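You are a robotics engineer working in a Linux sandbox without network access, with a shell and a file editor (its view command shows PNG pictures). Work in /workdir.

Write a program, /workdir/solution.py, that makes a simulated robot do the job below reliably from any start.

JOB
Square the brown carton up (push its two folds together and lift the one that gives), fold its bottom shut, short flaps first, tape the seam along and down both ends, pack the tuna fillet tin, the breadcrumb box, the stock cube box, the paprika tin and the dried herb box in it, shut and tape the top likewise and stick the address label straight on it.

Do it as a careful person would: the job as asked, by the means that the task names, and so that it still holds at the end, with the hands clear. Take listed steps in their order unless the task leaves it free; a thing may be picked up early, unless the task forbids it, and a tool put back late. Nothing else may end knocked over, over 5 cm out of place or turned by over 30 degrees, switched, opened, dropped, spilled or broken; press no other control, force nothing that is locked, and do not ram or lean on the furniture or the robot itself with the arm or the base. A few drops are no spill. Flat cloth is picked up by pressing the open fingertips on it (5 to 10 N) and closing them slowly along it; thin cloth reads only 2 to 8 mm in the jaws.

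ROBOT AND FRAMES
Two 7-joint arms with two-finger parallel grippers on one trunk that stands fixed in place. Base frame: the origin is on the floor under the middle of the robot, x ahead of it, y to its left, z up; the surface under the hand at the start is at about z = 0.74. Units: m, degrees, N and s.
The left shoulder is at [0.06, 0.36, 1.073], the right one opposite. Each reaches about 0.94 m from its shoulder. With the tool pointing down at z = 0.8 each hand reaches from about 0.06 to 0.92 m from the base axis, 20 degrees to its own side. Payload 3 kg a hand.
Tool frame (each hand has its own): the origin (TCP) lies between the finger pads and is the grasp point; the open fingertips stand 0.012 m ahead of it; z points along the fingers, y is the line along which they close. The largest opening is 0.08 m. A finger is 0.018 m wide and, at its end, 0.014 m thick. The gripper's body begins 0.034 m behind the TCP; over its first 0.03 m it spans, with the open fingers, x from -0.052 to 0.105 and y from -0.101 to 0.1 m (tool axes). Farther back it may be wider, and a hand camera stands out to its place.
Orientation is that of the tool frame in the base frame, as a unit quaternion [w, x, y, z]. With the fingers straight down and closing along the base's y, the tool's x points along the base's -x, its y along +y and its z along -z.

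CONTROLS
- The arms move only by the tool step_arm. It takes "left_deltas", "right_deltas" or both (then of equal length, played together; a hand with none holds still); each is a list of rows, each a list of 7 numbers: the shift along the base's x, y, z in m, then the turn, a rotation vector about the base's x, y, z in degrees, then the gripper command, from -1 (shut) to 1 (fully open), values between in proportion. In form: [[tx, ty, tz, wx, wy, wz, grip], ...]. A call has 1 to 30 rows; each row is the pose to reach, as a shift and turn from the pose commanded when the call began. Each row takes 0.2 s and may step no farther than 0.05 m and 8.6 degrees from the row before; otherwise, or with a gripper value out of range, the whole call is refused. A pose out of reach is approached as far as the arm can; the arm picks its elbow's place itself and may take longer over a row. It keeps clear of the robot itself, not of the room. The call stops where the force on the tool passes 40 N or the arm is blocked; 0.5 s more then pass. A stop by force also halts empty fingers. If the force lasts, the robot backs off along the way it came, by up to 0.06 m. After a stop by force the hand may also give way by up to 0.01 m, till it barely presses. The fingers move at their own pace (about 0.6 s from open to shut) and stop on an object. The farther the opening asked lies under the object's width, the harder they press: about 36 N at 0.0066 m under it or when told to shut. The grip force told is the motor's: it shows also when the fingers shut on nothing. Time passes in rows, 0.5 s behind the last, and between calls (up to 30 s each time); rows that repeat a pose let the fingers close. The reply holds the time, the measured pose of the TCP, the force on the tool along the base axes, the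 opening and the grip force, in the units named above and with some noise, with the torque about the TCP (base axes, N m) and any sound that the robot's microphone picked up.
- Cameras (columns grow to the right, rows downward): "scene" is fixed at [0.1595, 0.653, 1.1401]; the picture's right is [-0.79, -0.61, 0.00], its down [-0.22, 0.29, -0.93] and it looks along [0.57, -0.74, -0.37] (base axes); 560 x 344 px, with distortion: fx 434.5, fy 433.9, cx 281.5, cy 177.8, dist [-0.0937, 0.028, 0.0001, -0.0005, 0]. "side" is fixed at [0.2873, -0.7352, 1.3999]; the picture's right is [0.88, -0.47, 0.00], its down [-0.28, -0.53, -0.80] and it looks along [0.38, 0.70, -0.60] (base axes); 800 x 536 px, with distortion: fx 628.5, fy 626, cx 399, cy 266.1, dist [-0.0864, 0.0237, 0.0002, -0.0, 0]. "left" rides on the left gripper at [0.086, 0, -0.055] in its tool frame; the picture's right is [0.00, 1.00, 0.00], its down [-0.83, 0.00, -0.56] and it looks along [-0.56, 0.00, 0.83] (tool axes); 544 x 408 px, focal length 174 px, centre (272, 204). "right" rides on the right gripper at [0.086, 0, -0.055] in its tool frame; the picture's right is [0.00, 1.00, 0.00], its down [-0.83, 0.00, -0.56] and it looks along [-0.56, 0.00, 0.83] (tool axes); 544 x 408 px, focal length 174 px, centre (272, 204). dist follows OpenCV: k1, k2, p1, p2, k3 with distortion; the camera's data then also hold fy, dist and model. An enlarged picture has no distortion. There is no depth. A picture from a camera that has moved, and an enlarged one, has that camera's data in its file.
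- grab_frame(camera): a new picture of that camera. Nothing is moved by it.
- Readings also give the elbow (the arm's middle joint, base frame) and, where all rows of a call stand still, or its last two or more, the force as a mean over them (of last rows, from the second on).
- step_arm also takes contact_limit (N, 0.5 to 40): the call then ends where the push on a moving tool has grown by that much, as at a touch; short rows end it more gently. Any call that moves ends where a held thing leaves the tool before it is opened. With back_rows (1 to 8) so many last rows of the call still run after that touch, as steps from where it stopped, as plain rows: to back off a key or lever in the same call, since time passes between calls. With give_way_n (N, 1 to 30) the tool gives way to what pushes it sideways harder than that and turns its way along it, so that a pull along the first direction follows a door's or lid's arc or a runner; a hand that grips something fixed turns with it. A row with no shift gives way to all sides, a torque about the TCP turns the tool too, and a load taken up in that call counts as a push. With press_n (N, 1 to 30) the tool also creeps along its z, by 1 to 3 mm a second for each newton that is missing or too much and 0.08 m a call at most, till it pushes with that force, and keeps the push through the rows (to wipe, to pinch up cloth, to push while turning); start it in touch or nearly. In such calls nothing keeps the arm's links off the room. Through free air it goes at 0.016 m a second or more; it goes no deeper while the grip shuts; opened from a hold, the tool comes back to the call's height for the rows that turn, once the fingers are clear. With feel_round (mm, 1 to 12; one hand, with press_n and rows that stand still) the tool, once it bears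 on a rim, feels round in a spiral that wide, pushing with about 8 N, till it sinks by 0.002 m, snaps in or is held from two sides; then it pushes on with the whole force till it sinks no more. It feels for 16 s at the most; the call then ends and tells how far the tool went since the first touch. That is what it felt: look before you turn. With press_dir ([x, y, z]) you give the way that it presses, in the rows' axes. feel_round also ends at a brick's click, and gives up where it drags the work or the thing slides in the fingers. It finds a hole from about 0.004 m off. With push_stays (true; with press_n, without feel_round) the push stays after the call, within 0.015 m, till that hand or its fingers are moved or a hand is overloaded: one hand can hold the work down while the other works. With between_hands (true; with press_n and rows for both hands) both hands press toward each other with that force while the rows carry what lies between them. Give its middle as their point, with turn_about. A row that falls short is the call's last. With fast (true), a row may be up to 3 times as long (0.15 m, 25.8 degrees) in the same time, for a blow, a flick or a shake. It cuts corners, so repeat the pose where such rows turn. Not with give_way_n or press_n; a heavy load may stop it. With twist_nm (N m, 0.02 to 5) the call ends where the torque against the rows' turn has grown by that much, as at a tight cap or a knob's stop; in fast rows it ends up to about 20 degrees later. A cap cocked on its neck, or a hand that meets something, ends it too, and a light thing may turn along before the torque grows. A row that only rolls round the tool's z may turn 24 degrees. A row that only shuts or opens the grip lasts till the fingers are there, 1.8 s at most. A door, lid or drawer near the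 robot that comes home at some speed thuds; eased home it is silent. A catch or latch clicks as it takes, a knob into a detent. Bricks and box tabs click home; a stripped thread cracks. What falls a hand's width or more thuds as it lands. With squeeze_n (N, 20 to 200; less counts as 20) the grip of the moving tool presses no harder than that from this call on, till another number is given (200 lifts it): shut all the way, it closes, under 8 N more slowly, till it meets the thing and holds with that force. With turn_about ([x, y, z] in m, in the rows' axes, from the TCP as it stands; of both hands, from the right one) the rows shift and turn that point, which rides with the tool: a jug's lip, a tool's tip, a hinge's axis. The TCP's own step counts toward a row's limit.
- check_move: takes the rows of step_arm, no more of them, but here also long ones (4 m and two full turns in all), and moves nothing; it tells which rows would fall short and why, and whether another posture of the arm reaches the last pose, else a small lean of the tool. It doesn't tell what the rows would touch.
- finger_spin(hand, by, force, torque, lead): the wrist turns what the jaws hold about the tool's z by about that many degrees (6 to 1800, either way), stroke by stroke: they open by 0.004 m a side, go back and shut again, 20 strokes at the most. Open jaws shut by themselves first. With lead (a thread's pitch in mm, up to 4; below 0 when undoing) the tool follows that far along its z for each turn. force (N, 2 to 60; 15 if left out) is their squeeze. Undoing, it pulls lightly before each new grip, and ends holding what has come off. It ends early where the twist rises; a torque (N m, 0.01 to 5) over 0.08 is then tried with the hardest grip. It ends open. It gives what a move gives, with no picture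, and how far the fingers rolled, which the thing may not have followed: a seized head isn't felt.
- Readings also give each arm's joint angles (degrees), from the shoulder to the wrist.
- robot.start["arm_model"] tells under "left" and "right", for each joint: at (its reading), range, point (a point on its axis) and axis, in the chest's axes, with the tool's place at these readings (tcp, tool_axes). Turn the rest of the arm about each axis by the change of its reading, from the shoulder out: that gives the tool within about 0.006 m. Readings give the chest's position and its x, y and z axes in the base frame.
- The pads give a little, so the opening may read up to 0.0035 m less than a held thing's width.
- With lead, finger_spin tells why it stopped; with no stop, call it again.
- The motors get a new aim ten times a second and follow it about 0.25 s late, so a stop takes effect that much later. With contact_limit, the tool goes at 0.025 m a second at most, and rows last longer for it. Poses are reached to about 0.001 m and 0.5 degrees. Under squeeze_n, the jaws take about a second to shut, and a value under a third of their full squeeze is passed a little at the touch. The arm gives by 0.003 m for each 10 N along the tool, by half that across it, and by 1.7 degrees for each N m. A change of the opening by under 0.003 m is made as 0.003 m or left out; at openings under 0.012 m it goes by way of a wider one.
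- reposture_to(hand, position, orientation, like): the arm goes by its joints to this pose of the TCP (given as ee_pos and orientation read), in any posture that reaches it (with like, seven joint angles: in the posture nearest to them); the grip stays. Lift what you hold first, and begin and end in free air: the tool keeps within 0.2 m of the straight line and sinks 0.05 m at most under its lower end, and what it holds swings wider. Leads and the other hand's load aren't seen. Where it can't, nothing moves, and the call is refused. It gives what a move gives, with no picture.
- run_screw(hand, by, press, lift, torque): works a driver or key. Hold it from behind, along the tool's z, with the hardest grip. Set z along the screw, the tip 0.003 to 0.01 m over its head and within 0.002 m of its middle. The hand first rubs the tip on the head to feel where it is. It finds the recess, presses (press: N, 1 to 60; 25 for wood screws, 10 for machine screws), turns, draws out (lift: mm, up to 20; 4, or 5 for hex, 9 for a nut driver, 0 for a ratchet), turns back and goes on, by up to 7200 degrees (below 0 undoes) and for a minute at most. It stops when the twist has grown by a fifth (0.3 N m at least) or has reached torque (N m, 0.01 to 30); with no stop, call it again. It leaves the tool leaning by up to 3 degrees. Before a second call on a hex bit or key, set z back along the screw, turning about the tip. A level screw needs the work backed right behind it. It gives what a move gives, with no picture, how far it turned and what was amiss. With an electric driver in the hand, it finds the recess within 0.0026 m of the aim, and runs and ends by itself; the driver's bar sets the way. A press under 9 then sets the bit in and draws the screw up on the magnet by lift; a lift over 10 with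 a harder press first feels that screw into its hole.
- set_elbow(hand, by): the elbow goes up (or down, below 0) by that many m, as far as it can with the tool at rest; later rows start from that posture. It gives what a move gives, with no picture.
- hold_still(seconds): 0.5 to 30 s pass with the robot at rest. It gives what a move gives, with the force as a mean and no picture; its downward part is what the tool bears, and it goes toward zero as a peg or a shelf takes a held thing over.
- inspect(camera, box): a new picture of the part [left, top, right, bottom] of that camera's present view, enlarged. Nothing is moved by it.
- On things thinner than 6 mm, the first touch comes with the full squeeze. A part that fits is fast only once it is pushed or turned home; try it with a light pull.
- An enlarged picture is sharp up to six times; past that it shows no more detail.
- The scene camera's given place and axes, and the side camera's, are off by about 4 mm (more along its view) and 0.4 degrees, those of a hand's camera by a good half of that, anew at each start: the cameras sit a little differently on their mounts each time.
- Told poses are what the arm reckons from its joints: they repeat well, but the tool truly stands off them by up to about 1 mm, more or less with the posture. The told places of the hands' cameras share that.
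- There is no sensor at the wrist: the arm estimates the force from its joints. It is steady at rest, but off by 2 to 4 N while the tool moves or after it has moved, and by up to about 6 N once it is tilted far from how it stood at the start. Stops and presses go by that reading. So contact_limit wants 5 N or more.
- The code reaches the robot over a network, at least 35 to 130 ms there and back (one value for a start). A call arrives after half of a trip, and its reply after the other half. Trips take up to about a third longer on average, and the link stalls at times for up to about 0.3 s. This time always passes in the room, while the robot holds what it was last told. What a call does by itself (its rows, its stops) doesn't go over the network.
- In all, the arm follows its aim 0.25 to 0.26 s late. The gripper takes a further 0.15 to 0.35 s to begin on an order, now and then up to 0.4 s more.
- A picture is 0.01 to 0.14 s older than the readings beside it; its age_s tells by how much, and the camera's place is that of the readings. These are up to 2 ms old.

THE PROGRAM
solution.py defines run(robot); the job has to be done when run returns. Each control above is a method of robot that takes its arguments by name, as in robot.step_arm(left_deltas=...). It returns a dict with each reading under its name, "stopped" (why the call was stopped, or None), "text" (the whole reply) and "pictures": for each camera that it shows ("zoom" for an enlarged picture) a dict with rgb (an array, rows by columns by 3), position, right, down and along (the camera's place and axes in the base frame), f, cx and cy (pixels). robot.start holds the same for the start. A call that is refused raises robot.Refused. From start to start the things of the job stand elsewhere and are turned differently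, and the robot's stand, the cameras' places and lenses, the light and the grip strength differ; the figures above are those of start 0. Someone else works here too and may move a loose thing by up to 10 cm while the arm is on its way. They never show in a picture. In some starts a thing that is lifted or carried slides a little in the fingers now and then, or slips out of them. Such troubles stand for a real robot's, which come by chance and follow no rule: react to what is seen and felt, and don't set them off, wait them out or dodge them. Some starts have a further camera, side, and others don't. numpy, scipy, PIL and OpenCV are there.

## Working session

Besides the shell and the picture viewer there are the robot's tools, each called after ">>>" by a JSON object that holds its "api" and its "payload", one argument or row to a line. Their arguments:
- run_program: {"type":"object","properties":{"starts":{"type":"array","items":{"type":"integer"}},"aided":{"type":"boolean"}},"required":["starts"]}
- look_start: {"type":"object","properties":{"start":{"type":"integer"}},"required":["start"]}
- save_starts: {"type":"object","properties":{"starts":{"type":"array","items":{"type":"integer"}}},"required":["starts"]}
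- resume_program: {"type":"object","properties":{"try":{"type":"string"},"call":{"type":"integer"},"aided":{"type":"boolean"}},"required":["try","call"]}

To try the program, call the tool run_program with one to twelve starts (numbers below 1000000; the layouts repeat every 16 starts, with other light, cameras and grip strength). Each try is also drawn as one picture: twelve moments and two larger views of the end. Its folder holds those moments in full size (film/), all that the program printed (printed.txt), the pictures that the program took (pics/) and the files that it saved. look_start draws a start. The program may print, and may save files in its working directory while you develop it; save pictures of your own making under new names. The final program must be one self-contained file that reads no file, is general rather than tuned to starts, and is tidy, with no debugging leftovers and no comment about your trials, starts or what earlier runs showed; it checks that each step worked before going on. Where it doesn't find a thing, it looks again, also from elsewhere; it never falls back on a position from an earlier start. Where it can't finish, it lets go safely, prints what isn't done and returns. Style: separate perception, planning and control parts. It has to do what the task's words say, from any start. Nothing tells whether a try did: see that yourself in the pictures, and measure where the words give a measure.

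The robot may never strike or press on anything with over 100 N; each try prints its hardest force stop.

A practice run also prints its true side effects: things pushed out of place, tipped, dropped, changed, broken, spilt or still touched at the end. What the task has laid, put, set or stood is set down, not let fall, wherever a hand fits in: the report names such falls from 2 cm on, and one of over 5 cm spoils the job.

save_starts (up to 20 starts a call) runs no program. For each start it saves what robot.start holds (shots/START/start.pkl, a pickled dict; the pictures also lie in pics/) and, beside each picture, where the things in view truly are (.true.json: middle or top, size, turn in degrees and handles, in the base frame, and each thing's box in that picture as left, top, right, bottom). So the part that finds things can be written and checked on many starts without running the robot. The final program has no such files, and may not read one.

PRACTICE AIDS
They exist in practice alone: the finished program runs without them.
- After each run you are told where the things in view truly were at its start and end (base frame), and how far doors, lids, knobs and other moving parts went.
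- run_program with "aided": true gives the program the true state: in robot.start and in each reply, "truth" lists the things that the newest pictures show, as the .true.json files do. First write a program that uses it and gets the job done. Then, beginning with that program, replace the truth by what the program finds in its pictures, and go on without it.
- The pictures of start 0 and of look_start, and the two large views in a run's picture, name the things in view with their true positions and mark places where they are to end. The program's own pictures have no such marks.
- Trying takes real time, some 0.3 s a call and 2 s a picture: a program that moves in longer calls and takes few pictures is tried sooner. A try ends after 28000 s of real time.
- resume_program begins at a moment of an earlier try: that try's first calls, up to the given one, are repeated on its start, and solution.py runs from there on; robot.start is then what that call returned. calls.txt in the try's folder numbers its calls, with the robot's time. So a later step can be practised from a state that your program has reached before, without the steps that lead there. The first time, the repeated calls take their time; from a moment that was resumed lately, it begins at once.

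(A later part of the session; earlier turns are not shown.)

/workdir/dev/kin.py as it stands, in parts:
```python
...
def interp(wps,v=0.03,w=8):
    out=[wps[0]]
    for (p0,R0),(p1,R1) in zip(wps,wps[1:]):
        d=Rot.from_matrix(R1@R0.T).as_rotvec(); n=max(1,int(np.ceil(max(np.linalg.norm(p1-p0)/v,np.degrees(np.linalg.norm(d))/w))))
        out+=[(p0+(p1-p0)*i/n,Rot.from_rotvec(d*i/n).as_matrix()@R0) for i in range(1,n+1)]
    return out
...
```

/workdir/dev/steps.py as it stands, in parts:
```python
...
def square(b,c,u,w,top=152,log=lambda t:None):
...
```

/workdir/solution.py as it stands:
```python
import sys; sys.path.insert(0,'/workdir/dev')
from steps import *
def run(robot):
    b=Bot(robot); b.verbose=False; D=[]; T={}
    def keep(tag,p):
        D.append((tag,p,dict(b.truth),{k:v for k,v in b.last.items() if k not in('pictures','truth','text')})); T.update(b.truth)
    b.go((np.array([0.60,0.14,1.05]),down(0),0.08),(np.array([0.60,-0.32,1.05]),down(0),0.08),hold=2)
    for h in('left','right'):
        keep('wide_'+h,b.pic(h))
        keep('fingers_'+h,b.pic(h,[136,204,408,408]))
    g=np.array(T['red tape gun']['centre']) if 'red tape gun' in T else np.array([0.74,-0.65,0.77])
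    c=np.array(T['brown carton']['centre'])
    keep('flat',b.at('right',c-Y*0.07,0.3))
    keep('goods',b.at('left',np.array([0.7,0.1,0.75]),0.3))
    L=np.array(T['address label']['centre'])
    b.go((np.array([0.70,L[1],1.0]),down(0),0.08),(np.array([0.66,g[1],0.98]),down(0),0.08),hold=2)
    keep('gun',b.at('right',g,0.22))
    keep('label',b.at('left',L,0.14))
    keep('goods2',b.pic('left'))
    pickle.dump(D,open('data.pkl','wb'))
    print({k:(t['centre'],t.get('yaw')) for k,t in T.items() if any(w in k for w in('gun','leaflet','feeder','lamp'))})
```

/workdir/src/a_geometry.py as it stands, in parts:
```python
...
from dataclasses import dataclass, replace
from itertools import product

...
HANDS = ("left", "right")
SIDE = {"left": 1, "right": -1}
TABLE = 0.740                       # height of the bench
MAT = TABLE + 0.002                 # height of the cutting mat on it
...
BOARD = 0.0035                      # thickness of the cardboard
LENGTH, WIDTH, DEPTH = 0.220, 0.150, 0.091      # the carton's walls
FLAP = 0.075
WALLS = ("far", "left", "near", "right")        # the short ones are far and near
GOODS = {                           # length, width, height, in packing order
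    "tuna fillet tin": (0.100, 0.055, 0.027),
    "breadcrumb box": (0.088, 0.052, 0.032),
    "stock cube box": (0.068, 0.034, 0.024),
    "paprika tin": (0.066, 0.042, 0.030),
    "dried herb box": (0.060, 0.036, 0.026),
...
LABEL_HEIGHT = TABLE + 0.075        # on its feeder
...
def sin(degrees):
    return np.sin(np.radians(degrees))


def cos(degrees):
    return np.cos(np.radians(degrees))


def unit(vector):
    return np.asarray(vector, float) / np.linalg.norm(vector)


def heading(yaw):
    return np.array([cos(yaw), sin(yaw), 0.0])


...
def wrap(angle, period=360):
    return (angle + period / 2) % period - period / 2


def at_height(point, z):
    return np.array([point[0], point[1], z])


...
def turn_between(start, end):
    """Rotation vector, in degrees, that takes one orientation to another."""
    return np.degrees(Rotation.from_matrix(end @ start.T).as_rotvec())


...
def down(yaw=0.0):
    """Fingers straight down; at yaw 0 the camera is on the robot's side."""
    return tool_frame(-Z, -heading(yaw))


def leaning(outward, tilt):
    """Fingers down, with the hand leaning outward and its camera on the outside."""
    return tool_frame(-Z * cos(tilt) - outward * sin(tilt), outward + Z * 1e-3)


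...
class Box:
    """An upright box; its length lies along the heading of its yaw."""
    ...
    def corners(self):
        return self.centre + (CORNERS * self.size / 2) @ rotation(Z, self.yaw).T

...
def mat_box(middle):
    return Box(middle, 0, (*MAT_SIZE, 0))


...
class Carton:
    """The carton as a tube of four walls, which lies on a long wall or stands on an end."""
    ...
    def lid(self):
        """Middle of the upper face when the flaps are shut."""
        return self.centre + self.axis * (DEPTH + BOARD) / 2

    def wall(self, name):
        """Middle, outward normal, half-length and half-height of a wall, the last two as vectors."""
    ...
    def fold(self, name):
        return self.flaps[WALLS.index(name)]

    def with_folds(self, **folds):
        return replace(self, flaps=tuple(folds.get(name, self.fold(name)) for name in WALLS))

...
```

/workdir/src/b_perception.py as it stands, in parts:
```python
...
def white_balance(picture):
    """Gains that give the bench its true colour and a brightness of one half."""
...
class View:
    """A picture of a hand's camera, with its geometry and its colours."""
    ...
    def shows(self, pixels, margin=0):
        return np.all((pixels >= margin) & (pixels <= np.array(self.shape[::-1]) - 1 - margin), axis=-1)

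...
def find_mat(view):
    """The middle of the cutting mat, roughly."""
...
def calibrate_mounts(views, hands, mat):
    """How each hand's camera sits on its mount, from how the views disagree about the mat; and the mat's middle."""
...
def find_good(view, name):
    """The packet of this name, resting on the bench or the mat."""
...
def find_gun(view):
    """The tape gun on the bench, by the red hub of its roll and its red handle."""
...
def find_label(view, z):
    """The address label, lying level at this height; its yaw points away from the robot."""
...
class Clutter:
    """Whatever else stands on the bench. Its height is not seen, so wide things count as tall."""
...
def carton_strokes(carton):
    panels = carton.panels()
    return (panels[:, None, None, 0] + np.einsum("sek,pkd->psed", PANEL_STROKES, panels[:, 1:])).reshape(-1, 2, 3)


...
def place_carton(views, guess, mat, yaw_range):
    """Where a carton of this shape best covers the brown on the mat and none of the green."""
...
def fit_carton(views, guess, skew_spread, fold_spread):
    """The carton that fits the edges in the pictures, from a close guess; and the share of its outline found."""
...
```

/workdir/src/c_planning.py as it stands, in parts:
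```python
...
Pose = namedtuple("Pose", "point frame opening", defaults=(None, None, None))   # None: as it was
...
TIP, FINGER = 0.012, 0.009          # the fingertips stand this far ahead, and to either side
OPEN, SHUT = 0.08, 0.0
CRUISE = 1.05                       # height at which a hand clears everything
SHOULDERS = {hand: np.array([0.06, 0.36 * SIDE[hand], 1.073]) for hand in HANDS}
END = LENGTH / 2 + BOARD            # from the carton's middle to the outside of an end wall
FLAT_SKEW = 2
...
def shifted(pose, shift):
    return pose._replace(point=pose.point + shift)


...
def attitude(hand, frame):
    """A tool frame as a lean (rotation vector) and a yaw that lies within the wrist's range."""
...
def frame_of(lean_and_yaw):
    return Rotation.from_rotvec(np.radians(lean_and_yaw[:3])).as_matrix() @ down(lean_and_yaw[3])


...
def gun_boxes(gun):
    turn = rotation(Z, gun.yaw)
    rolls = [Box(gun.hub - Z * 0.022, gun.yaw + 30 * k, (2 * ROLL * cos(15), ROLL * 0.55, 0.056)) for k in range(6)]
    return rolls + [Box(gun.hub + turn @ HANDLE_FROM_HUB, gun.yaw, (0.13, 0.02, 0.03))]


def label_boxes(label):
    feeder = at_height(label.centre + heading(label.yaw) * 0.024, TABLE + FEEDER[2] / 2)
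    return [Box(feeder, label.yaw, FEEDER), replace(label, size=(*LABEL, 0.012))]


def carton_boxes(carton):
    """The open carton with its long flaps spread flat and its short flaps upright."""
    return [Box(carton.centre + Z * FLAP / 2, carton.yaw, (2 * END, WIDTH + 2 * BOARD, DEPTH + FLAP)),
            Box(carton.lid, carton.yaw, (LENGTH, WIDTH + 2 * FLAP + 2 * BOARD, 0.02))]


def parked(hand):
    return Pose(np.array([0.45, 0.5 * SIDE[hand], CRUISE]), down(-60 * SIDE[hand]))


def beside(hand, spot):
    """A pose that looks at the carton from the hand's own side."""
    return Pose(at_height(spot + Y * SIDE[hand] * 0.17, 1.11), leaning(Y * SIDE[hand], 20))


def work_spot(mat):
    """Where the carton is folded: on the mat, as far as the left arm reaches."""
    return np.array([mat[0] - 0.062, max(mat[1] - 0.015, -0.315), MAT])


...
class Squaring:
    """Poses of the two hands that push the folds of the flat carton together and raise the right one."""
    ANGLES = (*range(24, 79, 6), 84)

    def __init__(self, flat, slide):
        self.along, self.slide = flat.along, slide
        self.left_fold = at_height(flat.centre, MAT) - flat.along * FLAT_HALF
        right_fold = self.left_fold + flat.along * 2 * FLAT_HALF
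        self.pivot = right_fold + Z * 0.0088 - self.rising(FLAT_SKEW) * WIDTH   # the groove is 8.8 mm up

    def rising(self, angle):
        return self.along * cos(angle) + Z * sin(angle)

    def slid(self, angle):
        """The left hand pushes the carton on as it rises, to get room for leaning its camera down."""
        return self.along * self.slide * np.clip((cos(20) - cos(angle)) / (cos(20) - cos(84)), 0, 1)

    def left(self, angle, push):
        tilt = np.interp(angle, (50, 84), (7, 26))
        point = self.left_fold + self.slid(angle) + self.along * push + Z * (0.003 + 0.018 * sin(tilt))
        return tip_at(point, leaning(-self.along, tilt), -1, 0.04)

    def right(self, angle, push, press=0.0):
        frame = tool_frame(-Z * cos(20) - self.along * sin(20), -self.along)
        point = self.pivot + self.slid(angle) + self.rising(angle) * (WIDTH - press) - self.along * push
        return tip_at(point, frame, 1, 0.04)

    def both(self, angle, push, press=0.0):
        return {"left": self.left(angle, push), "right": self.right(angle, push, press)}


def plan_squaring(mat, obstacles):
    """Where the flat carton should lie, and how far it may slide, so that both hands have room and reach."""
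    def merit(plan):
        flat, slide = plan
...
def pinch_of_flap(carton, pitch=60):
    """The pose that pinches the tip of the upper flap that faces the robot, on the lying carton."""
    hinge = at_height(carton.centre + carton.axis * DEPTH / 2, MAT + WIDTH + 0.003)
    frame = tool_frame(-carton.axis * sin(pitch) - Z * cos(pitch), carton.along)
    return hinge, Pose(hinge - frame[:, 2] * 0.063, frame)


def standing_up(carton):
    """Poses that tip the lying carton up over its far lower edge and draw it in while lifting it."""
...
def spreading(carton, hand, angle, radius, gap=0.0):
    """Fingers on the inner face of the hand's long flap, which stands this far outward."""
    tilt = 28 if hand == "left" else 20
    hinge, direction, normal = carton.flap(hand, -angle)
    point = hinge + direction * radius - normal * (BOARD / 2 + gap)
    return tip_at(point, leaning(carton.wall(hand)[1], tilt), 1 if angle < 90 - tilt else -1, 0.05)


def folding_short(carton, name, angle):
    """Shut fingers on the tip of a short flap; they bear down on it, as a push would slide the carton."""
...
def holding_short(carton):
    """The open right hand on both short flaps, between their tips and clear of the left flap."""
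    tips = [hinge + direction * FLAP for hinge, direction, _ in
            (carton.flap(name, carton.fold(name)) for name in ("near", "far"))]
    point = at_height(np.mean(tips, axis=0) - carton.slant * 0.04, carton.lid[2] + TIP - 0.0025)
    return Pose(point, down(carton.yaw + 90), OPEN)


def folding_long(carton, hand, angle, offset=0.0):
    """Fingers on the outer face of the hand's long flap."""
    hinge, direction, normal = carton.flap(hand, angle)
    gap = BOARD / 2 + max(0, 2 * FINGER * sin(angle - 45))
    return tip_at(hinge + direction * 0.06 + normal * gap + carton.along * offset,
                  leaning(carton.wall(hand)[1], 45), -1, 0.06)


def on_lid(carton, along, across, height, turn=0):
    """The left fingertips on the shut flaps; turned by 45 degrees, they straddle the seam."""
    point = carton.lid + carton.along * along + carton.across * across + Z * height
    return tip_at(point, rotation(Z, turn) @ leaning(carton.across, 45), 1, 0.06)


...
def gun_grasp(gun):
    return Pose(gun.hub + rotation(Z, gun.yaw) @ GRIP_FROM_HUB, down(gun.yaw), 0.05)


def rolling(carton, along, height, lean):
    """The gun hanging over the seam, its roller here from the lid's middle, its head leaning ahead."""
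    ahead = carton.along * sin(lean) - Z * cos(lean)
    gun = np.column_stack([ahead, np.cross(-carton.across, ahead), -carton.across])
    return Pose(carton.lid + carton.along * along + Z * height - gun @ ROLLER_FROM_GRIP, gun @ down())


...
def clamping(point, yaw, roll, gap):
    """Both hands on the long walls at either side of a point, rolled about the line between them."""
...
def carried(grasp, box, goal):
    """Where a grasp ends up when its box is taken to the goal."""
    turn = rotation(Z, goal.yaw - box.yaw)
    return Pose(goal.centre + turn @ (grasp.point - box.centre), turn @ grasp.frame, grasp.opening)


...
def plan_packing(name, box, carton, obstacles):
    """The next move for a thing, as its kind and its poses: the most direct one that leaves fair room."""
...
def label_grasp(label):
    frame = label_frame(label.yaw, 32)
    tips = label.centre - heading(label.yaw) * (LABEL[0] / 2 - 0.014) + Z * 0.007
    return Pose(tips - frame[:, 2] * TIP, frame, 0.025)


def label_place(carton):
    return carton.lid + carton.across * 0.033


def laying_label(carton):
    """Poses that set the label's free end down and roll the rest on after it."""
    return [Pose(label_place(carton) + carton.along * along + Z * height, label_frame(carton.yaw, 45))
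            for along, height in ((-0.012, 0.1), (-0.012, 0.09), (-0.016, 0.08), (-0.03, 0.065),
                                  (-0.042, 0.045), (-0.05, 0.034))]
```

```bash
cd /workdir && cat > src/d_control.py <<'EOF'


# =============================================================================
# Control
# =============================================================================

BRISK = 0.04        # metres a row, through free air


class Stalled(Exception):
    """A step did not go as it should."""


def expect(condition, complaint):
    if not condition:
        raise Stalled(complaint)


class Arms:
    """Takes the hands through poses and keeps their latest readings."""

    def __init__(self, robot):
        self.robot, self.reading, self.heard = robot, robot.start, ""
        self.aim = {hand: self.pose(hand) for hand in HANDS}
        self.adrift = set()         # hands whose commanded pose is only roughly known

    def pose(self, hand):
        frame = Rotation.from_quat(np.roll(self.reading[f"{hand}_orientation"], -1)).as_matrix()
        return Pose(np.array(self.reading[f"{hand}_ee_pos"]), frame, self.reading[f"{hand}_opening"])

    def force(self, hand):
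        return np.array(self.reading[f"{hand}_wrist_force"])

    def move(self, hand, *poses, **options):
        return self.move_both(*({hand: pose} for pose in poses), **options)

    def shift(self, hand, *shifts, **options):
        return self.move(hand, *(shifted(self.aim[hand], shift) for shift in shifts), **options)

    def grip(self, hand, opening):
        self.move(hand, Pose(opening=opening), rest=4, step=0.01)
        return self.pose(hand).opening

    def move_both(self, *stages, step=BRISK, turn=7.5, rest=0, **options):
        """Go through stages of poses by hand; tells whether a touch that was asked for ended the move."""
        rows = self.rows(stages, step, turn)
        rows += rows[-1:] * rest
        self.heard = ""
        while rows:
            count = next((i for i, row in enumerate(rows[:30]) for hand, pose in row.items()
                          if np.linalg.norm(turn_between(self.aim[hand].frame, pose.frame)) > 160), 30)
            if self.play(rows[:count], options):
                return True
            rows = rows[count:]
        if step >= BRISK and not options:
            for hand in self.adrift & set(stages[0]):
                self.take_measured(hand)
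                self.adrift.remove(hand)
        return False

    def rows(self, stages, step, turn):
        now, rows = {hand: self.aim[hand] for hand in stages[0]}, []
        for stage in stages:
            goal = {hand: Pose(*(old if new is None else new for old, new in zip(now[hand], stage[hand]))) for hand in now}
            spans = {hand: np.array([np.r_[pose.point, attitude(hand, pose.frame)] for pose in (now[hand], goal[hand])])
                     for hand in now}
            count = int(max(max(np.linalg.norm(change[:3]) / step, (np.linalg.norm(change[3:6]) + abs(change[6])) / turn)
                            for change in (end - start for start, end in spans.values())) + 0.999) or 1
            for index in range(1, count + 1):
                between = {hand: start + (end - start) * index / count for hand, (start, end) in spans.items()}
                rows.append({hand: Pose(values[:3], frame_of(values[3:]), goal[hand].opening)
                             for hand, values in between.items()})
            now = goal
        return rows

    def play(self, rows, options):
        deltas = {f"{hand}_deltas": [[*map(float, row[hand].point - self.aim[hand].point),
                                      *map(float, turn_between(self.aim[hand].frame, row[hand].frame)),
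                                      float(np.clip(2 * row[hand].opening / OPEN - 1, -1, 1))] for row in rows]
                  for hand in rows[0]}
        try:
            self.reading = self.robot.step_arm(**deltas, **options)
        except self.robot.Refused as refusal:
            raise Stalled(f"a move was refused: {refusal}")
        text, stopped = self.reading["text"], self.reading["stopped"]
        self.heard += "".join(line for line in text.splitlines() if line.startswith("heard"))
        self.aim.update(rows[-1])
        short = "out of reach" in text and any(
            np.linalg.norm(self.pose(hand).point - self.aim[hand].point) > 0.004 for hand in rows[0])
        if stopped or short or "press_n" in options:
            for hand in rows[0]:
                self.take_measured(hand)
        if stopped or "out of reach" in text or "press_n" in options:
            self.adrift.update(rows[0])
        expect(not short, "a pose was out of reach")
        expect(not stopped or "contact_limit" in options, stopped)
        return bool(stopped)

    def take_measured(self, hand):
        self.aim[hand] = self.pose(hand)._replace(opening=self.aim[hand].opening)

    def travel(self, goals, height=CRUISE):
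        """Up to a height that clears what stands about, across, and down to these poses by hand."""
        def rising(hand):
            point = self.aim[hand].point
            return Pose(at_height(point, max(point[2], height)))

        self.move_both({hand: rising(hand) for hand in goals},
                       {hand: goal._replace(point=at_height(goal.point, max(goal.point[2], height)))
                        for hand, goal in goals.items()}, goals)


class Eyes:
    """Takes pictures with the cameras on the hands."""
    FINGER_ROW = 0.6        # share of the picture's height that lies above the fingers

    def __init__(self, arms):
        self.arms = arms
        self.mounts = {hand: np.zeros(6) for hand in HANDS}
        self.gains, self.first = {}, {}

    def wide(self, hand):
        picture = self.arms.robot.grab_frame(camera=hand)["pictures"][hand]
        if hand not in self.gains:
            self.gains[hand] = white_balance(picture)
        view = View(picture, self.gains[hand], self.mounts[hand])
        self.first.setdefault(hand, (view, self.arms.pose(hand)))
        return view

    def zoom(self, hand, points):
        """An enlarged picture that takes these points in."""
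        if hand not in self.first:
            self.wide(hand)
        (view, then), now = self.first[hand], self.arms.pose(hand)
        pixels = view.pixels(then.point + (points - now.point) @ now.frame @ then.frame.T)
        full = np.array(view.shape[::-1])
        low, high = np.clip([pixels.min(axis=0) - 6, pixels.max(axis=0) + 6], 0, full)
        size = full * np.clip(np.max((high - low) / full), 1 / 5, 1)
        corner = (low + high - size) / 2
        corner[1] = min(corner[1], max(high[1], self.FINGER_ROW * full[1]) - size[1])
        corner = np.clip(corner, 0, full - size)
        box = [int(round(value)) for value in (*corner, *(corner + size))]
        return View(self.arms.robot.inspect(camera=hand, box=box)["pictures"]["zoom"], self.gains[hand], self.mounts[hand])
EOF
cat > src/e_job.py <<'EOF'


# =============================================================================
# The job
# =============================================================================

class Job:
    """The steps of the job. Each begins with a look, so that it can be tried again."""

    def __init__(self, robot):
        self.arms = Arms(robot)
        self.eyes = Eyes(self.arms)
        self.mat = self.carton = self.gun = self.label = self.clutter = None
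        self.goods = {}

    def steps(self):
        return [("look the bench over", self.survey),
                ("square the carton up", self.square_up),
                ("stand the carton on end", self.stand_up),
                ("fold the bottom's short flaps", self.fold_short_flaps),
                ("shut and tape the bottom", self.seal),
                ("turn the carton over", self.turn_over),
                ("spread the top's long flaps", self.open_top),
                *((f"pack the {name}", partial(self.pack, name)) for name in GOODS),
                ("fold the top's short flaps", self.fold_short_flaps),
                ("shut and tape the top", self.seal),
                ("stick the label on", self.stick_label)]

    # ---- looking --------------------------------------------------------------------------------

    def survey(self):
        for y in (-0.3, -0.5, -0.15):
            self.arms.travel({"left": above(0.6, y + 0.45), "right": above(0.6, y)})
            views = [self.eyes.wide(hand) for hand in HANDS]
            self.mat = find_mat(views[1])
            if self.mat is not None:
                break
        expect(self.mat is not None, "the mat is not to be seen")
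        self.arms.travel({hand: beside(hand, work_spot(self.mat)) for hand in HANDS})
        views += [self.eyes.zoom(hand, mat_box(self.mat).corners()) for hand in HANDS]
        self.eyes.mounts, self.mat = calibrate_mounts(views, HANDS * 2, self.mat)
        self.look_for_gun()
        self.look_at_goods()

    def search(self, hand, places, reach, find):
        """Look at the bench round each place in turn, until the thing is found."""
        for x, y in places:
            self.arms.travel({hand: above(min(x - 0.04, 0.68), y)})
            found = find(self.eyes.zoom(hand, Box(np.array([x, y, TABLE + 0.04]), 0, (*reach, 0.08)).corners()))
            if found is not None:
                return found
        return None

    def look_for_gun(self):
        places = [(0.7, self.mat[1] - offset) for offset in (0.33, 0.42, 0.22)]
        self.gun = self.search("right", places, (0.42, 0.3), find_gun)
        expect(self.gun, "the tape gun is not to be seen")

    def look_at_goods(self, wanted=None):
        """Note where the goods, the label and the clutter are; look further until the wanted thing shows."""
        def note(view):
            found = {name: find_good(view, name) for name in self.goods}
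            self.goods.update({name: box for name, box in found.items() if box})
            found["label"] = find_label(view, LABEL_HEIGHT)
            self.label = found["label"] or self.label
            if self.label and not self.clutter:
                self.clutter = Clutter(view, [*filter(None, self.goods.values()), *label_boxes(self.label), mat_box(self.mat)])
            return found[wanted or "label"]

        if not self.label:
            self.goods = dict.fromkeys(GOODS)
        places = [(x, self.mat[1] + offset) for x, offset in ((0.73, 0.35), (0.66, 0.28), (0.73, 0.48), (0.6, 0.45))]
        expect(self.search("left", places, (0.44, 0.44), note), f"the {wanted or 'label'} is not to be seen")

    def obstacles(self, but=None):
        goods = [box for name, box in self.goods.items() if box and name != but]
        return [self.clutter, *gun_boxes(self.gun), *label_boxes(self.label), *goods]

    def locate(self, guess, hands=HANDS, skew_spread=3, fold_spread=15):
        """Find the carton, which has about this shape, from beside it."""
        self.arms.move_both({hand: beside(hand, guess.centre) for hand in hands})
        views = [self.eyes.zoom(hand, carton_strokes(guess)[:, 0]) for hand in hands]
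        self.carton, support = fit_carton(views, guess, skew_spread, fold_spread)
        return self.carton

    def locate_flat(self):
        self.arms.travel({"right": above(0.62, self.mat[1])})
        views = [self.eyes.zoom("right", replace(mat_box(self.mat), size=(0.42, 0.5, 0)).corners())]
        guess = place_carton(views, Carton(*self.mat[:2], -90, FLAT_SKEW, lying=True), self.mat, 60)
        self.carton, support = fit_carton(views, guess, 0.1, 0.1)
        expect(support > 0.5, "the flat carton is not to be seen")
        return self.carton

    # ---- squaring up ----------------------------------------------------------------------------

    def square_up(self):
        goal, slide = plan_squaring(self.mat, self.obstacles())
        for _ in range(5):
            flat = self.locate_flat()
            if np.linalg.norm(flat.centre - goal.centre) < 0.007 and abs(flat.yaw - goal.yaw) < 2.5:
                break
            self.slide_flat(flat, goal)
        else:
            raise Stalled("the flat carton does not slide into place")
        arms, path = self.arms, Squaring(flat, slide)
        apart = path.both(FLAT_SKEW, -0.013)
        arms.travel({hand: shifted(pose, Z * 0.012) for hand, pose in apart.items()})
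        arms.move_both(apart, path.both(FLAT_SKEW, 0.016), step=0.004, rest=2)
        arms.move_both(*(path.both(angle, 0.016) for angle in (4, 6, 8, 10, 13, 16, 20)), step=0.003)
        expect(-arms.force("left") @ flat.along > 12, "the fold does not rise")
        arms.move_both(*(path.both(angle, np.interp(angle, (66, 72), (0.004, 0.002)), np.interp(angle, (66, 84), (0, 0.005)))
                         for angle in range(24, 85, 6)), step=0.01, rest=1)
        arms.shift("left", Z * 0.003 - flat.along * 0.012, Z * 0.1 - flat.along * 0.05)
        arms.travel({"left": beside("left", flat.centre + Y * 0.1)})
        # Card springs back, so the folds are bent well past square.
        arms.move("right", *(path.right(angle, 0, np.interp(angle, (100, 125), (0.005, 0.007)))
                             for angle in (*range(90, 130, 6), 134)), step=0.015, rest=1)
        arms.move("right", *(path.right(angle, 0, np.interp(angle, (100, 125), (-0.003, 0.005)))
                             for angle in range(128, 73, -6)), step=0.015, rest=1)
        arms.shift("right", flat.along * 0.03 + Z * 0.05, flat.along * 0.03 + Z * 0.15)
        expect(self.locate(path.result(76), skew_spread=8).skew > 62, "the carton does not stay open")

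    def slide_flat(self, flat, goal):
        arms = self.arms
        arms.travel({"right": Pose(at_height(flat.centre, MAT + 0.028), down(flat.yaw + 90), OPEN)})
        arms.move("right", Pose(), press_n=6, rest=8)
        point = at_height(goal.centre, arms.aim["right"].point[2])
        arms.move("right", Pose(point, down(goal.yaw + 90 + 0.06 * (goal.yaw - flat.yaw))), press_n=6, step=0.01, turn=2)
        arms.shift("right", Z * 0.1)

    def stand_up(self):
        arms, lying, spot = self.arms, self.carton, work_spot(self.mat)
        _, pinch = pinch_of_flap(lying)
        back, under = -pinch.frame[:, 2], -Z * cos(30) + lying.axis * sin(30)
        arms.travel({"left": beside("left", spot + Y * 0.15),
                     "right": shifted(pinch, back * 0.08 + Z * 0.06)._replace(opening=OPEN)})
        arms.move("right", shifted(pinch, back * 0.05 + under * 0.015), shifted(pinch, under * 0.015))
        arms.move("right", shifted(pinch, under * 0.01)._replace(opening=0.03), pinch._replace(opening=SHUT), step=0.003, rest=3)
        arms.move("right", *standing_up(lying))
        standing = Pose(spot - Y * (WIDTH + BOARD) / 2 + Z * (DEPTH + 2 * FLAP - TIP), down(6))
        arms.move("right", shifted(standing, Z * 0.027), rest=1)
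        arms.move("right", standing, step=0.005, contact_limit=6)
        arms.grip("right", 0.04)
        arms.shift("right", Z * 0.07)
        self.locate(Carton(*spot[:2], 6, lying.skew, on_flaps=True))

    # ---- flaps ----------------------------------------------------------------------------------

    def spread_long_flaps(self, angle):
        """Bend both long flaps outward, so that a hand has room between them."""
        def fingers(angle, radius, gap=0.0):
            return {hand: spreading(self.carton, hand, angle, radius, gap) for hand in HANDS}

        inside = fingers(0, 0.058, 0.012)
        self.arms.move_both({hand: shifted(pose, Z * 0.055) for hand, pose in inside.items()}, inside)
        self.arms.move_both(*(fingers(bend, np.interp(bend, (60, 70), (0.058, 0.05))) for bend in (*range(0, angle, 10), angle)),
                            step=0.008, rest=1)
        sprung = 0.55 * (angle - 8)
        self.arms.move_both(*(fingers(bend, 0.055) for bend in np.arange(angle - 10, sprung - 20, -10)), step=0.015)
        self.arms.move_both({hand: shifted(self.arms.aim[hand], Z * 0.08 + Y * SIDE[hand] * 0.02) for hand in HANDS})
        self.locate(self.carton.with_folds(left=-sprung, right=-sprung))

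    def open_top(self):
        self.spread_long_flaps(165)
        expect(max(self.carton.fold(hand) for hand in HANDS) < -70, "the long flaps do not stay spread")

    def fold_short_flaps(self):
        self.locate(self.carton)
        if max(self.carton.fold(hand) for hand in HANDS) > -25:
            self.spread_long_flaps(80)
        for name in ("near", "far"):
            carton, start = self.carton, self.carton.fold(name)
            tips = [folding_short(carton, name, angle)
                    for angle in (start, *(a for a in (5, 10, 15, 22, *range(30, 121, 10), 125) if a > start + 2))]
            self.arms.move("right", shifted(tips[0], Z * 0.04), shifted(tips[0], Z * 0.008), rest=2)
            self.arms.move("right", *tips, step=0.006, rest=1)
            self.arms.move("right", *(folding_short(carton, name, angle) for angle in range(120, 49, -10)), step=0.012)
            self.arms.shift("right", Z * 0.09)
            self.locate(replace(carton.with_folds(**{name: 62}), skew=max(carton.skew, 86)))
            expect(self.carton.fold(name) > 48, f"the {name} flap does not stay folded")

    def fold_long_flap(self, hand, offset=0.0):
        carton, start = self.carton, self.carton.fold(hand)
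        outward = carton.wall(hand)[1]
        behind = folding_long(carton, hand, start - 21, offset)
        self.arms.move(hand, shifted(behind, Z * 0.12 + outward * 0.06), shifted(behind, outward * 0.05), behind)
        self.arms.move(hand, *(folding_long(carton, hand, angle, offset) for angle in np.arange(90, start - 15, -10)[::-1]),
                       step=0.009, rest=1)

    def shut_long_flaps(self):
        """Fold the long flaps over the short ones; the left hand ends holding both down at the near end."""
        arms, carton = self.arms, self.carton
        hold = holding_short(carton)
        arms.move("right", shifted(hold, Z * 0.1), shifted(hold, Z * 0.045))
        arms.move("right", hold, step=0.008, rest=1)
        self.fold_long_flap("left")
        arms.shift("right", Z * 0.12, Z * 0.12 - carton.across * 0.15)
        self.fold_long_flap("right", 0.05)
        arms.move("right", folding_long(carton, "right", 96, 0.05), step=0.004)
        arms.move("left", on_lid(carton, -0.04, 0.027, 0.002), on_lid(carton, -0.06, 0.02, 0.002, 20),
                  on_lid(carton, -0.07, 0, 0.002, 45), step=0.01, turn=4)
        arms.move("left", on_lid(carton, -0.07, 0, -0.006, 45), step=0.004, rest=1)
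        arms.shift("right", Z * 0.08 - carton.across * 0.08)
        self.locate(replace(carton, flaps=(90,) * 4), ["right"], fold_spread=3)

    # ---- taping ---------------------------------------------------------------------------------

    def seal(self):
        self.shut_long_flaps()
        rest = self.take_gun()
        self.lay_tape()
        self.put_gun_back(rest)
        self.arms.shift("left", (Z + Y) * 0.05, Z * 0.12 + Y * 0.12)
        carton = self.locate(self.carton)
        expect(min(carton.fold(hand) for hand in HANDS) > 83, "the flaps do not stay shut")

    def take_gun(self):
        """Gives the pose in which the gun lay."""
        arms = self.arms
        self.look_for_gun()
        for _ in range(4):
            seen, grasp = self.gun, gun_grasp(self.gun)
            arms.travel({"right": shifted(grasp, Z * 0.15 - heading(seen.yaw) * 0.01)})
            self.gun = find_gun(self.eyes.zoom("right", Box(seen.hub - heading(seen.yaw) * 0.05, seen.yaw, (0.24, 0.2, 0)).corners()))
            if self.gun is None:
                self.look_for_gun()
            elif np.linalg.norm(self.gun.hub - seen.hub) < 0.01:
                grasp = gun_grasp(self.gun)
                arms.move("right", shifted(grasp, Z * 0.045))
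                if not arms.move("right", grasp, step=0.005, contact_limit=10) and 0.016 < arms.grip("right", SHUT) < 0.027:
                    arms.shift("right", Z * 0.25)
                    return grasp
                arms.grip("right", grasp.opening)
        raise Stalled("the tape gun cannot be grasped")

    def put_gun_back(self, rest):
        arms = self.arms
        arms.move("right", shifted(rest, Z * 0.25)._replace(opening=None), Pose(rest.point + Z * 0.02))
        arms.move("right", Pose(rest.point), step=0.004, contact_limit=8)
        arms.grip("right", rest.opening)
        arms.shift("right", Z * 0.25)

    def roll(self, *places, step=0.005):
        """Take the roller through these places; tells whether tape came off the roll."""
        self.arms.move("right", *(rolling(self.carton, *place) for place in places), step=step, turn=4)
        return "rip" in self.arms.heard

    def start_strip(self, place, inward, depth):
        """Ease the roller against the card until it lays tape; gives a place just deeper than that."""
        for travelled in np.arange(0, depth, 0.002):
            if self.roll(np.add(place, np.multiply(inward, travelled))):
                return np.add(place, np.multiply(inward, travelled + 0.001))
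        raise Stalled("the tape does not take")

    def roll_along_top(self, place, until, lean):
        """Roll toward the robot, bearing down more wherever the roll falls silent."""
        silent, count = 0.0, int((place[0] - until) / 0.012) + 1
        stride = np.array([until - place[0], 0, lean - place[2]]) / count
        for _ in range(count):
            place = place + stride
            silent = 0.0 if self.roll(place, step=0.007) else silent - stride[0]
            if silent > 0.03:
                place, silent = self.start_strip(place, (0, -1, 0), 0.008), 0.0
        return place

    def lay_tape(self):
        """Up the far wall, along the seam, down the near wall, and cut."""
        arms, carton = self.arms, self.carton
        ready = rolling(carton, END + 0.022, 0.04, 5)
        arms.move("right", shifted(ready, Z * 0.01 - carton.across * 0.15), ready, rolling(carton, END + 0.022, -0.04, 5), rest=1)
        along, _, _ = self.start_strip((END + 0.014, -0.04, 5), (-1, 0, 0), 0.02)
        self.roll((along, -0.04, 5), (along, -0.007, 5), (along + 0.009, -0.002, 5), (along + 0.006, 0.012, 10),
                  (END, 0.016, 15), (END - 0.012, 0.016, 25))
        place = self.start_strip((END - 0.012, 0.013, 25), (0, -1, 0), 0.016)
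        place = self.roll_along_top(place, 0.02, 25)
        side = on_lid(carton, 0.02, 0.055, 0.004)
        arms.shift("left", Z * 0.02, Z * 0.05 + carton.across * 0.1)
        arms.move("left", shifted(side, Z * 0.03 + carton.across * 0.06), side)
        arms.move("left", Pose(), press_n=14, press_dir=[0, 0, -1], push_stays=True, rest=8)
        place = self.roll_along_top(place, -0.04, 50)
        _, height, _ = self.roll_along_top(place, 0.004 - END, 50)
        self.roll((0.004 - END, height + 0.009, 50), (-END - 0.02, height + 0.009, 50),
                  (-END - 0.029, 0.004, 50), (-END - 0.029, -0.018, 50))
        along, _, _ = self.start_strip((-END - 0.021, -0.018, 50), (1, 0, 0), 0.024)
        self.roll((along, -0.012, 50), (along, -0.043, 50))
        for lean in range(46, 25, -4):
            self.roll((along, -0.043, lean))
            if "snap" in arms.heard:
                break
        cut = "snap" in arms.heard
        self.roll((along - 0.045, -0.043, lean), step=0.01)
        arms.shift("right", Z * 0.12 - carton.across * 0.2)
        expect(cut, "the tape does not part on the blade")

    # ---- turning over ---------------------------------------------------------------------------

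    def turn_over(self):
        carton, spot = self.carton, work_spot(self.mat)
        on_end = spot + X * 0.01 + Z * (END - BOARD / 2)
        self.turn_quarter(carton.centre - carton.along * 0.03, carton.yaw, -50, on_end + Z * 0.03)
        upright = Carton(*spot[:2], 0, 180 - carton.skew)
        self.turn_quarter(on_end + [-0.024, 0, 0.04], 0, -80, upright.centre + [0.04, 0, 0.0255])
        self.locate(upright)

    def turn_quarter(self, start, yaw, roll, goal):
        """Clamp the long walls at one point, tip the carton away from the robot, and set that point down at the goal."""
        def raised(poses, height):
            return {hand: shifted(pose, Z * height) for hand, pose in poses.items()}

        arms, squeeze, lift = self.arms, -0.004, MAT + 0.195
        arms.move_both(raised(clamping(start, yaw, roll, 0.045), 0.08), clamping(start, yaw, roll, 0.016))
        arms.move_both(clamping(start, yaw, roll, squeeze), step=0.005, rest=1)
        expect((arms.force("left") - arms.force("right"))[1] > 6, "the hands do not meet the carton")
        arms.move_both(*(clamping(at_height(start + (goal - start) * share, lift), yaw * (1 - share), roll + 90 * share, squeeze)
                         for share in np.linspace(0, 1, 7)), clamping(goal + Z * 0.01, 0, roll + 90, squeeze), step=0.02, turn=5)
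        arms.move_both(clamping(goal, 0, roll + 90, squeeze), clamping(goal, 0, roll + 90, 0.012), step=0.004)
        arms.move_both(raised(clamping(goal, 0, roll + 90, 0.047), 0.08))

    # ---- packing --------------------------------------------------------------------------------

    def pack(self, name):
        for _ in range(8):
            self.arms.travel({"right": parked("right")})
            self.look_at_goods(name)
            obstacles = self.obstacles(but=name) + carton_boxes(self.carton)
            kind, plan = plan_packing(name, self.goods[name], self.carton, obstacles)
            expect(plan, "no hand can get at it")
            plan = self.close_in(name, plan)
            if plan and kind == "drag":
                self.drag(plan)
            elif plan and self.pick(name, plan):
                self.put(plan, kind == "pack")
                if kind == "pack":
                    del self.goods[name]
                    return
        raise Stalled("it cannot be grasped")

    def close_in(self, name, plan):
        """Hover over a thing and correct the plan by a close look; gives None if the thing has moved."""
        box = self.goods[name]
        if plan.hand == "right":
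            self.arms.travel({"left": parked("left")})
        self.arms.travel({plan.hand: shifted(plan.grasp, -plan.grasp.frame[:, 2] * 0.11)}, CARRY + 0.06)
        seen = find_good(self.eyes.zoom(plan.hand, replace(box, size=tuple(np.add(box.size, (0.04, 0.04, 0)))).corners()), name)
        if seen is None or np.linalg.norm(seen.centre - box.centre) > 0.008:
            return None
        return plan._replace(grasp=carried(plan.grasp, box, replace(seen, yaw=box.yaw + wrap(seen.yaw - box.yaw, 180))))

    def drag(self, plan):
        arms, (_, hand, press, release) = self.arms, plan
        arms.move(hand, shifted(press, -press.frame[:, 2] * 0.03), shifted(press, Z * 0.004))
        arms.move(hand, Pose(), press_n=5, press_dir=[0, 0, -1], rest=6)
        arms.move(hand, Pose(at_height(release.point, arms.aim[hand].point[2])), press_n=5, press_dir=[0, 0, -1], step=0.008)
        arms.shift(hand, Z * 0.01, Z * 0.01 - press.frame[:, 2] * 0.1)

    def pick(self, name, plan):
        arms, (_, hand, grasp, _) = self.arms, plan
        back, width = -grasp.frame[:, 2], grasp.opening - 0.014
        arms.move(hand, shifted(grasp, back * 0.025))
        held = not arms.move(hand, grasp, step=0.005, contact_limit=8) and abs(arms.grip(hand, SHUT) - width) < 0.006
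        if not held:
            arms.grip(hand, grasp.opening)
        arms.move(hand, Pose(grasp.point + Z * 0.01), Pose(grasp.point + Z * 0.01 + back * 0.07), step=0.02)
        return held

    def put(self, plan, inside):
        arms, (_, hand, _, release) = self.arms, plan
        over = Pose(at_height(release.point, CARRY), release.frame)
        entry = shifted(over, self.carton.across * 0.16) if inside else over
        arms.travel({hand: entry}, CARRY)
        arms.move(hand, over, Pose(release.point + Z * 0.015))
        arms.move(hand, Pose(release.point), step=0.005, contact_limit=8)
        arms.grip(hand, release.opening - 0.004)
        arms.move(hand, Pose(release.point - release.frame[:, 2] * 0.11))

    # ---- label ----------------------------------------------------------------------------------

    def stick_label(self):
        arms = self.arms
        self.look_at_goods()
        grasp, ahead = label_grasp(self.label), heading(self.label.yaw)
        arms.travel({"left": shifted(grasp, Z * 0.06 - ahead * 0.08)})
        arms.move("left", shifted(grasp, -ahead * 0.04))
        arms.move("left", grasp, step=0.008, rest=1)
        arms.grip("left", SHUT)
        arms.shift("left", Z * 0.01 - ahead * 0.02, Z * 0.04 - ahead * 0.05, Z * 0.1 - ahead * 0.1, step=0.006)
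        carton = self.locate(self.carton, ["right"], fold_spread=1)
        arms.travel({"right": parked("right")})
        path = laying_label(carton)
        arms.travel({"left": shifted(path[0], Z * 0.04 - carton.along * 0.018)}, carton.lid[2] + 0.15)
        arms.move("left", *path, step=0.005)
        arms.grip("left", 0.012)
        arms.shift("left", -carton.along * 0.03, step=0.003)
        arms.shift("left", Z * 0.05 - carton.along * 0.06, step=0.01)
        arms.travel({"left": parked("left")})
        for along in (0.04, 0, -0.04):
            dab = Pose(label_place(carton) + carton.along * along + Z * TIP, down(carton.yaw), 0.03)
            arms.travel({"right": shifted(dab, Z * 0.01)}, carton.lid[2] + 0.03)
            arms.move("right", shifted(dab, -Z * 0.003), step=0.004, rest=1)
        arms.travel({"right": above(carton.x, carton.y)})
        label = find_label(self.eyes.zoom("right", carton_strokes(carton)[:, 0]), carton.lid[2])
        expect(label and abs(label.yaw - carton.yaw) < 6, "the label does not lie straight on the carton")

    # ---- when a step stalls ---------------------------------------------------------------------

    def let_go(self):
        for hand in HANDS:
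            self.arms.shift(hand, Z * 0.02)
        self.arms.travel({hand: parked(hand) for hand in HANDS})


def run(robot):
    job = Job(robot)
    steps = job.steps()
    for index, (title, step) in enumerate(steps):
        try:
            step()
        except Stalled as trouble:
            print(f"Could not {title}: {trouble}.")
            job.let_go()
            print("Not done: " + "; ".join(title for title, _ in steps[index:]) + ".")
            return
    job.arms.travel({hand: parked(hand) for hand in HANDS})
    print("The carton is packed, taped and labelled.")
EOF
python - <<'EOF'
p='/workdir/src/a_geometry.py'; s=open(p).read()
s=s.replace("from itertools import product","from functools import partial\nfrom itertools import product")
open(p,'w').write(s)
p='/workdir/src/c_planning.py'; s=open(p).read()
s=s.replace('''SHOULDERS =''','''CARRY = 0.90                        # and at which goods pass over the spread flaps
SHOULDERS =''')
s=s.replace('''def beside(''','''def above(x, y):
    """A pose that looks down on the bench ahead of this point."""
    return Pose(np.array([x, y, CRUISE]), down(), OPEN)


def beside(''')
s=s.replace("leaning(Y * SIDE[hand], 20))","leaning(Y * SIDE[hand], 20), OPEN)")
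s=s.replace('''    ANGLES = (*range(24, 79, 6), 84)

''','''
''')
s=s.replace('''        self.along, self.slide = flat.along, slide''','''        self.flat, self.along, self.slide = flat, flat.along, slide''')
s=s.replace('''        point = self.left_fold + self.slid(angle) + self.along * push + Z * (0.003 + 0.018 * sin(tilt))''','''        height = np.interp(angle, (16, 24), (0.0025, 0.0045)) + 2 * FINGER * sin(tilt)
        point = self.left_fold + self.slid(angle) + self.along * push + Z * height''')
s=s.replace('''self.right(angle, push, press)}
''','''self.right(angle, push, press)}

    def result(self, skew):
        centre = self.left_fold + self.slid(84) + self.along * (LENGTH + WIDTH * cos(skew)) / 2
        return replace(self.flat, x=centre[0], y=centre[1], skew=skew)
''')
open(p,'w').write(s)
EOF
cat > dev/tail.py <<'EOF'

# ------------------------------ dev tail ------------------------------
import pickle, time as _time
np.set_printoptions(precision=3, suppress=True, linewidth=200)
DATA = []; TRUTH = {}; CALLS = [0]
class Spy:
    def __init__(s, r): s.r = r; s.start = r.start; s.Refused = r.Refused
    def __getattr__(s, n):
        def f(**k):
            CALLS[0] += 1
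            out = getattr(s.r, n)(**k)
            if n in ('inspect', 'grab_frame'):
                TRUTH.clear(); TRUTH.update({t['name']: t for t in out.get('truth', [])})
                s.pic = next(iter(out['pictures'].values()))
            elif n == 'step_arm':
                import traceback
                who = [f.name for f in traceback.extract_stack() if hasattr(Job, f.name)]
                H = [h for h in HANDS if h + '_deltas' in k]
                o = ' '.join(f"{h[0].upper()} p{np.array(out[h+'_ee_pos'])} F{np.round(out[h+'_wrist_force']).astype(int)} o{out[h+'_opening']*1000:.0f}" for h in H)
                ex = [l[:150] for l in out['text'].splitlines() if l.startswith('heard') or 'out of reach' in l or 'itself' in l]
                print(f"  [{CALLS[0]}] {who[-1] if who else ''} {o}", *ex, (out['stopped'] or '')[:150])
            return out
        return f
def true_carton(T, guess):
    F = {k.split()[2] + ' ' + k.split()[3]: t for k, t in T.items() if k.startswith('brown carton') and k.endswith('flap')}
    if 'brown carton' not in T: return None
    C = T['brown carton']; f = np.array(C['centre'])
    sk = T['brown carton right wall']['now'] if 'brown carton right wall' in T else (180 - T['brown carton back wall']['now'] if 'brown carton back wall' in T else None)
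    if sk is None: return None
    u = heading(C['yaw'])
    if C['tilt'] < 30:
        m = f + u * WIDTH / 2 * cos(sk)
        return Carton(m[0], m[1], C['yaw'], sk, lying=True)
    on_flaps = f[2] > 0.83; end = 'bottom' if on_flaps else 'top'
    piv = {k.split()[0]: np.array(t['pivot']) for k, t in F.items()}
    for k, t in F.items():
        if k.endswith(end): piv[k.split()[0]] = np.array(t['pivot'])
    piv['front'] = f
    if 'brown carton back wall' in T: piv['back'] = np.array(T['brown carton back wall']['centre'])
    m = (piv['front'] + piv['back']) / 2 if 'back' in piv else (piv['left'] + piv['right']) / 2
    yaw = wrap(C['yaw'], 180)
    s = (piv['front'] - m) * [1, 1, 0]; s = unit(s) * np.sign(s[1])
    sk = sk if (heading(yaw) @ s > 0) == (sk < 90) else 180 - sk
    folds = list(guess.flaps)
    for k, t in F.items():
        if k.endswith(end):
            d = np.array(t['pivot']) - m
            name = ('left' if d[1] > 0 else 'right') if k.split()[0] in ('front', 'back') else ('far' if d[0] > 0 else 'near')
            folds[WALLS.index(name)] = t['now']
    return Carton(m[0], m[1], yaw, sk, on_flaps=on_flaps, flaps=tuple(folds))
def show(c):
    return 'None' if c is None else f"({c.x:.4f},{c.y:.4f}) yaw {c.yaw:.1f} skew {c.skew:.1f} flaps {np.round(c.flaps).astype(int)}"
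def dev_run(robot, first=0, last=99, oracle=False, save=True, setup=None):
    spy = Spy(robot); job = Job(spy); pics = []
    for name in ('wide', 'zoom'):
        def wrapit(orig):
            def f(hand, *a):
                v = orig(hand, *a); import traceback
                who = [f.name for f in traceback.extract_stack() if hasattr(Job, f.name)]
                pics.append(dict(TRUTH))
                if save: DATA.append(dict(call=CALLS[0], who=who, hand=hand, picture=v.picture, truth=dict(TRUTH), mount=job.eyes.mounts[hand], gains=job.eyes.gains[hand], pose=tuple(job.arms.pose(hand)), mat=job.mat))
                return v
            return f
        setattr(job.eyes, name, wrapit(getattr(job.eyes, name)))
    def spy_locate(orig):
        def f(*a, **k):
            pics.clear(); n = len(DATA); guess = a[0] if a else Carton(0, 0, 0)
            try: c = orig(*a, **k)
            except Stalled as e:
                if not oracle: raise
                print('   locate stalled', e); c = None
            T = {}
            for t in pics: T.update(t)
            t = true_carton(T, guess) if T else None
            if T and t is None or (T and not t.lying and sum(k.endswith('flap') for k in T) < 4 and oracle):
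                spy.grab_frame(camera='scene'); T.update(TRUTH); t = true_carton(T, guess)
            print(f'   LOCATE [{CALLS[0]}] seen', show(c), '| true', show(t))
            for d in DATA[n:]: d['guess'] = guess.__dict__; d['true'] = t and t.__dict__; d['group'] = n
            if oracle and t: job.carton = c = t
            return c
        return f
    job.locate = spy_locate(job.locate); job.locate_flat = spy_locate(job.locate_flat)
    if setup: setup(job)
    t0 = _time.time()
    try:
        steps = job.steps()
        for i, (title, step) in list(enumerate(steps))[first:last + 1]:
            print(f'== {i} {title} [{CALLS[0]}] t={job.arms.reading["t"]} real {_time.time()-t0:.0f}')
            pickle.dump(dict(mat=job.mat, mounts=job.eyes.mounts, gains=job.eyes.gains, carton=job.carton and job.carton.__dict__, gun=job.gun and tuple(job.gun), goods=list(job.goods)), open(f'state{i}.pkl', 'wb'))
            if not attempt(job, title, step): break
        else:
            job.arms.travel({hand: parked(hand) for hand in HANDS}); print('FINISHED', CALLS[0])
    finally:
        if save: pickle.dump(DATA, open('data.pkl', 'wb'))
def resumed(path):
    def setup(job):
        S = pickle.load(open(path, 'rb')); job.mat = S['mat']; job.eyes.mounts = S['mounts']; job.eyes.gains = S['gains']
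        job.carton = S['carton'] and Carton(**S['carton']); job.gun = Gun(*S['gun'])
        for h in HANDS:
            if job.arms.reading[h + '_grasp_force'] > 3: job.arms.aim[h] = job.arms.aim[h]._replace(opening=0.0)
        look = job.look_at_goods
        def first_look(wanted=None):
            fresh = not job.label; look(wanted)
            if fresh: job.goods = {n: b for n, b in job.goods.items() if n in S['goods']}
        job.look_at_goods = first_look
    return setup
def attempt(job, title, step):
    try: step(); return True
    except Stalled as e:
        print('STALLED', title, e); return False
EOF
cat > build.py <<'EOF'
"""python build.py            -> final solution.py
   python build.py 'args'     -> with the dev tail, calling dev_run(robot, args)"""
import glob,sys
s=''.join(open(f).read() for f in sorted(glob.glob('/workdir/src/*.py')))
if len(sys.argv)>1: s+=open('/workdir/dev/tail.py').read()+f'\ndef run(robot): dev_run(robot, {sys.argv[1]})\n'
compile(s,'solution.py','exec'); open('/workdir/solution.py','w').write(s); print(len(s.splitlines()),'lines')
EOF
python build.py 'oracle=True'; python -m pyflakes solution.py 2>&1 | head
```

```text
1653 lines
python3.13: No module named pyflakes
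```

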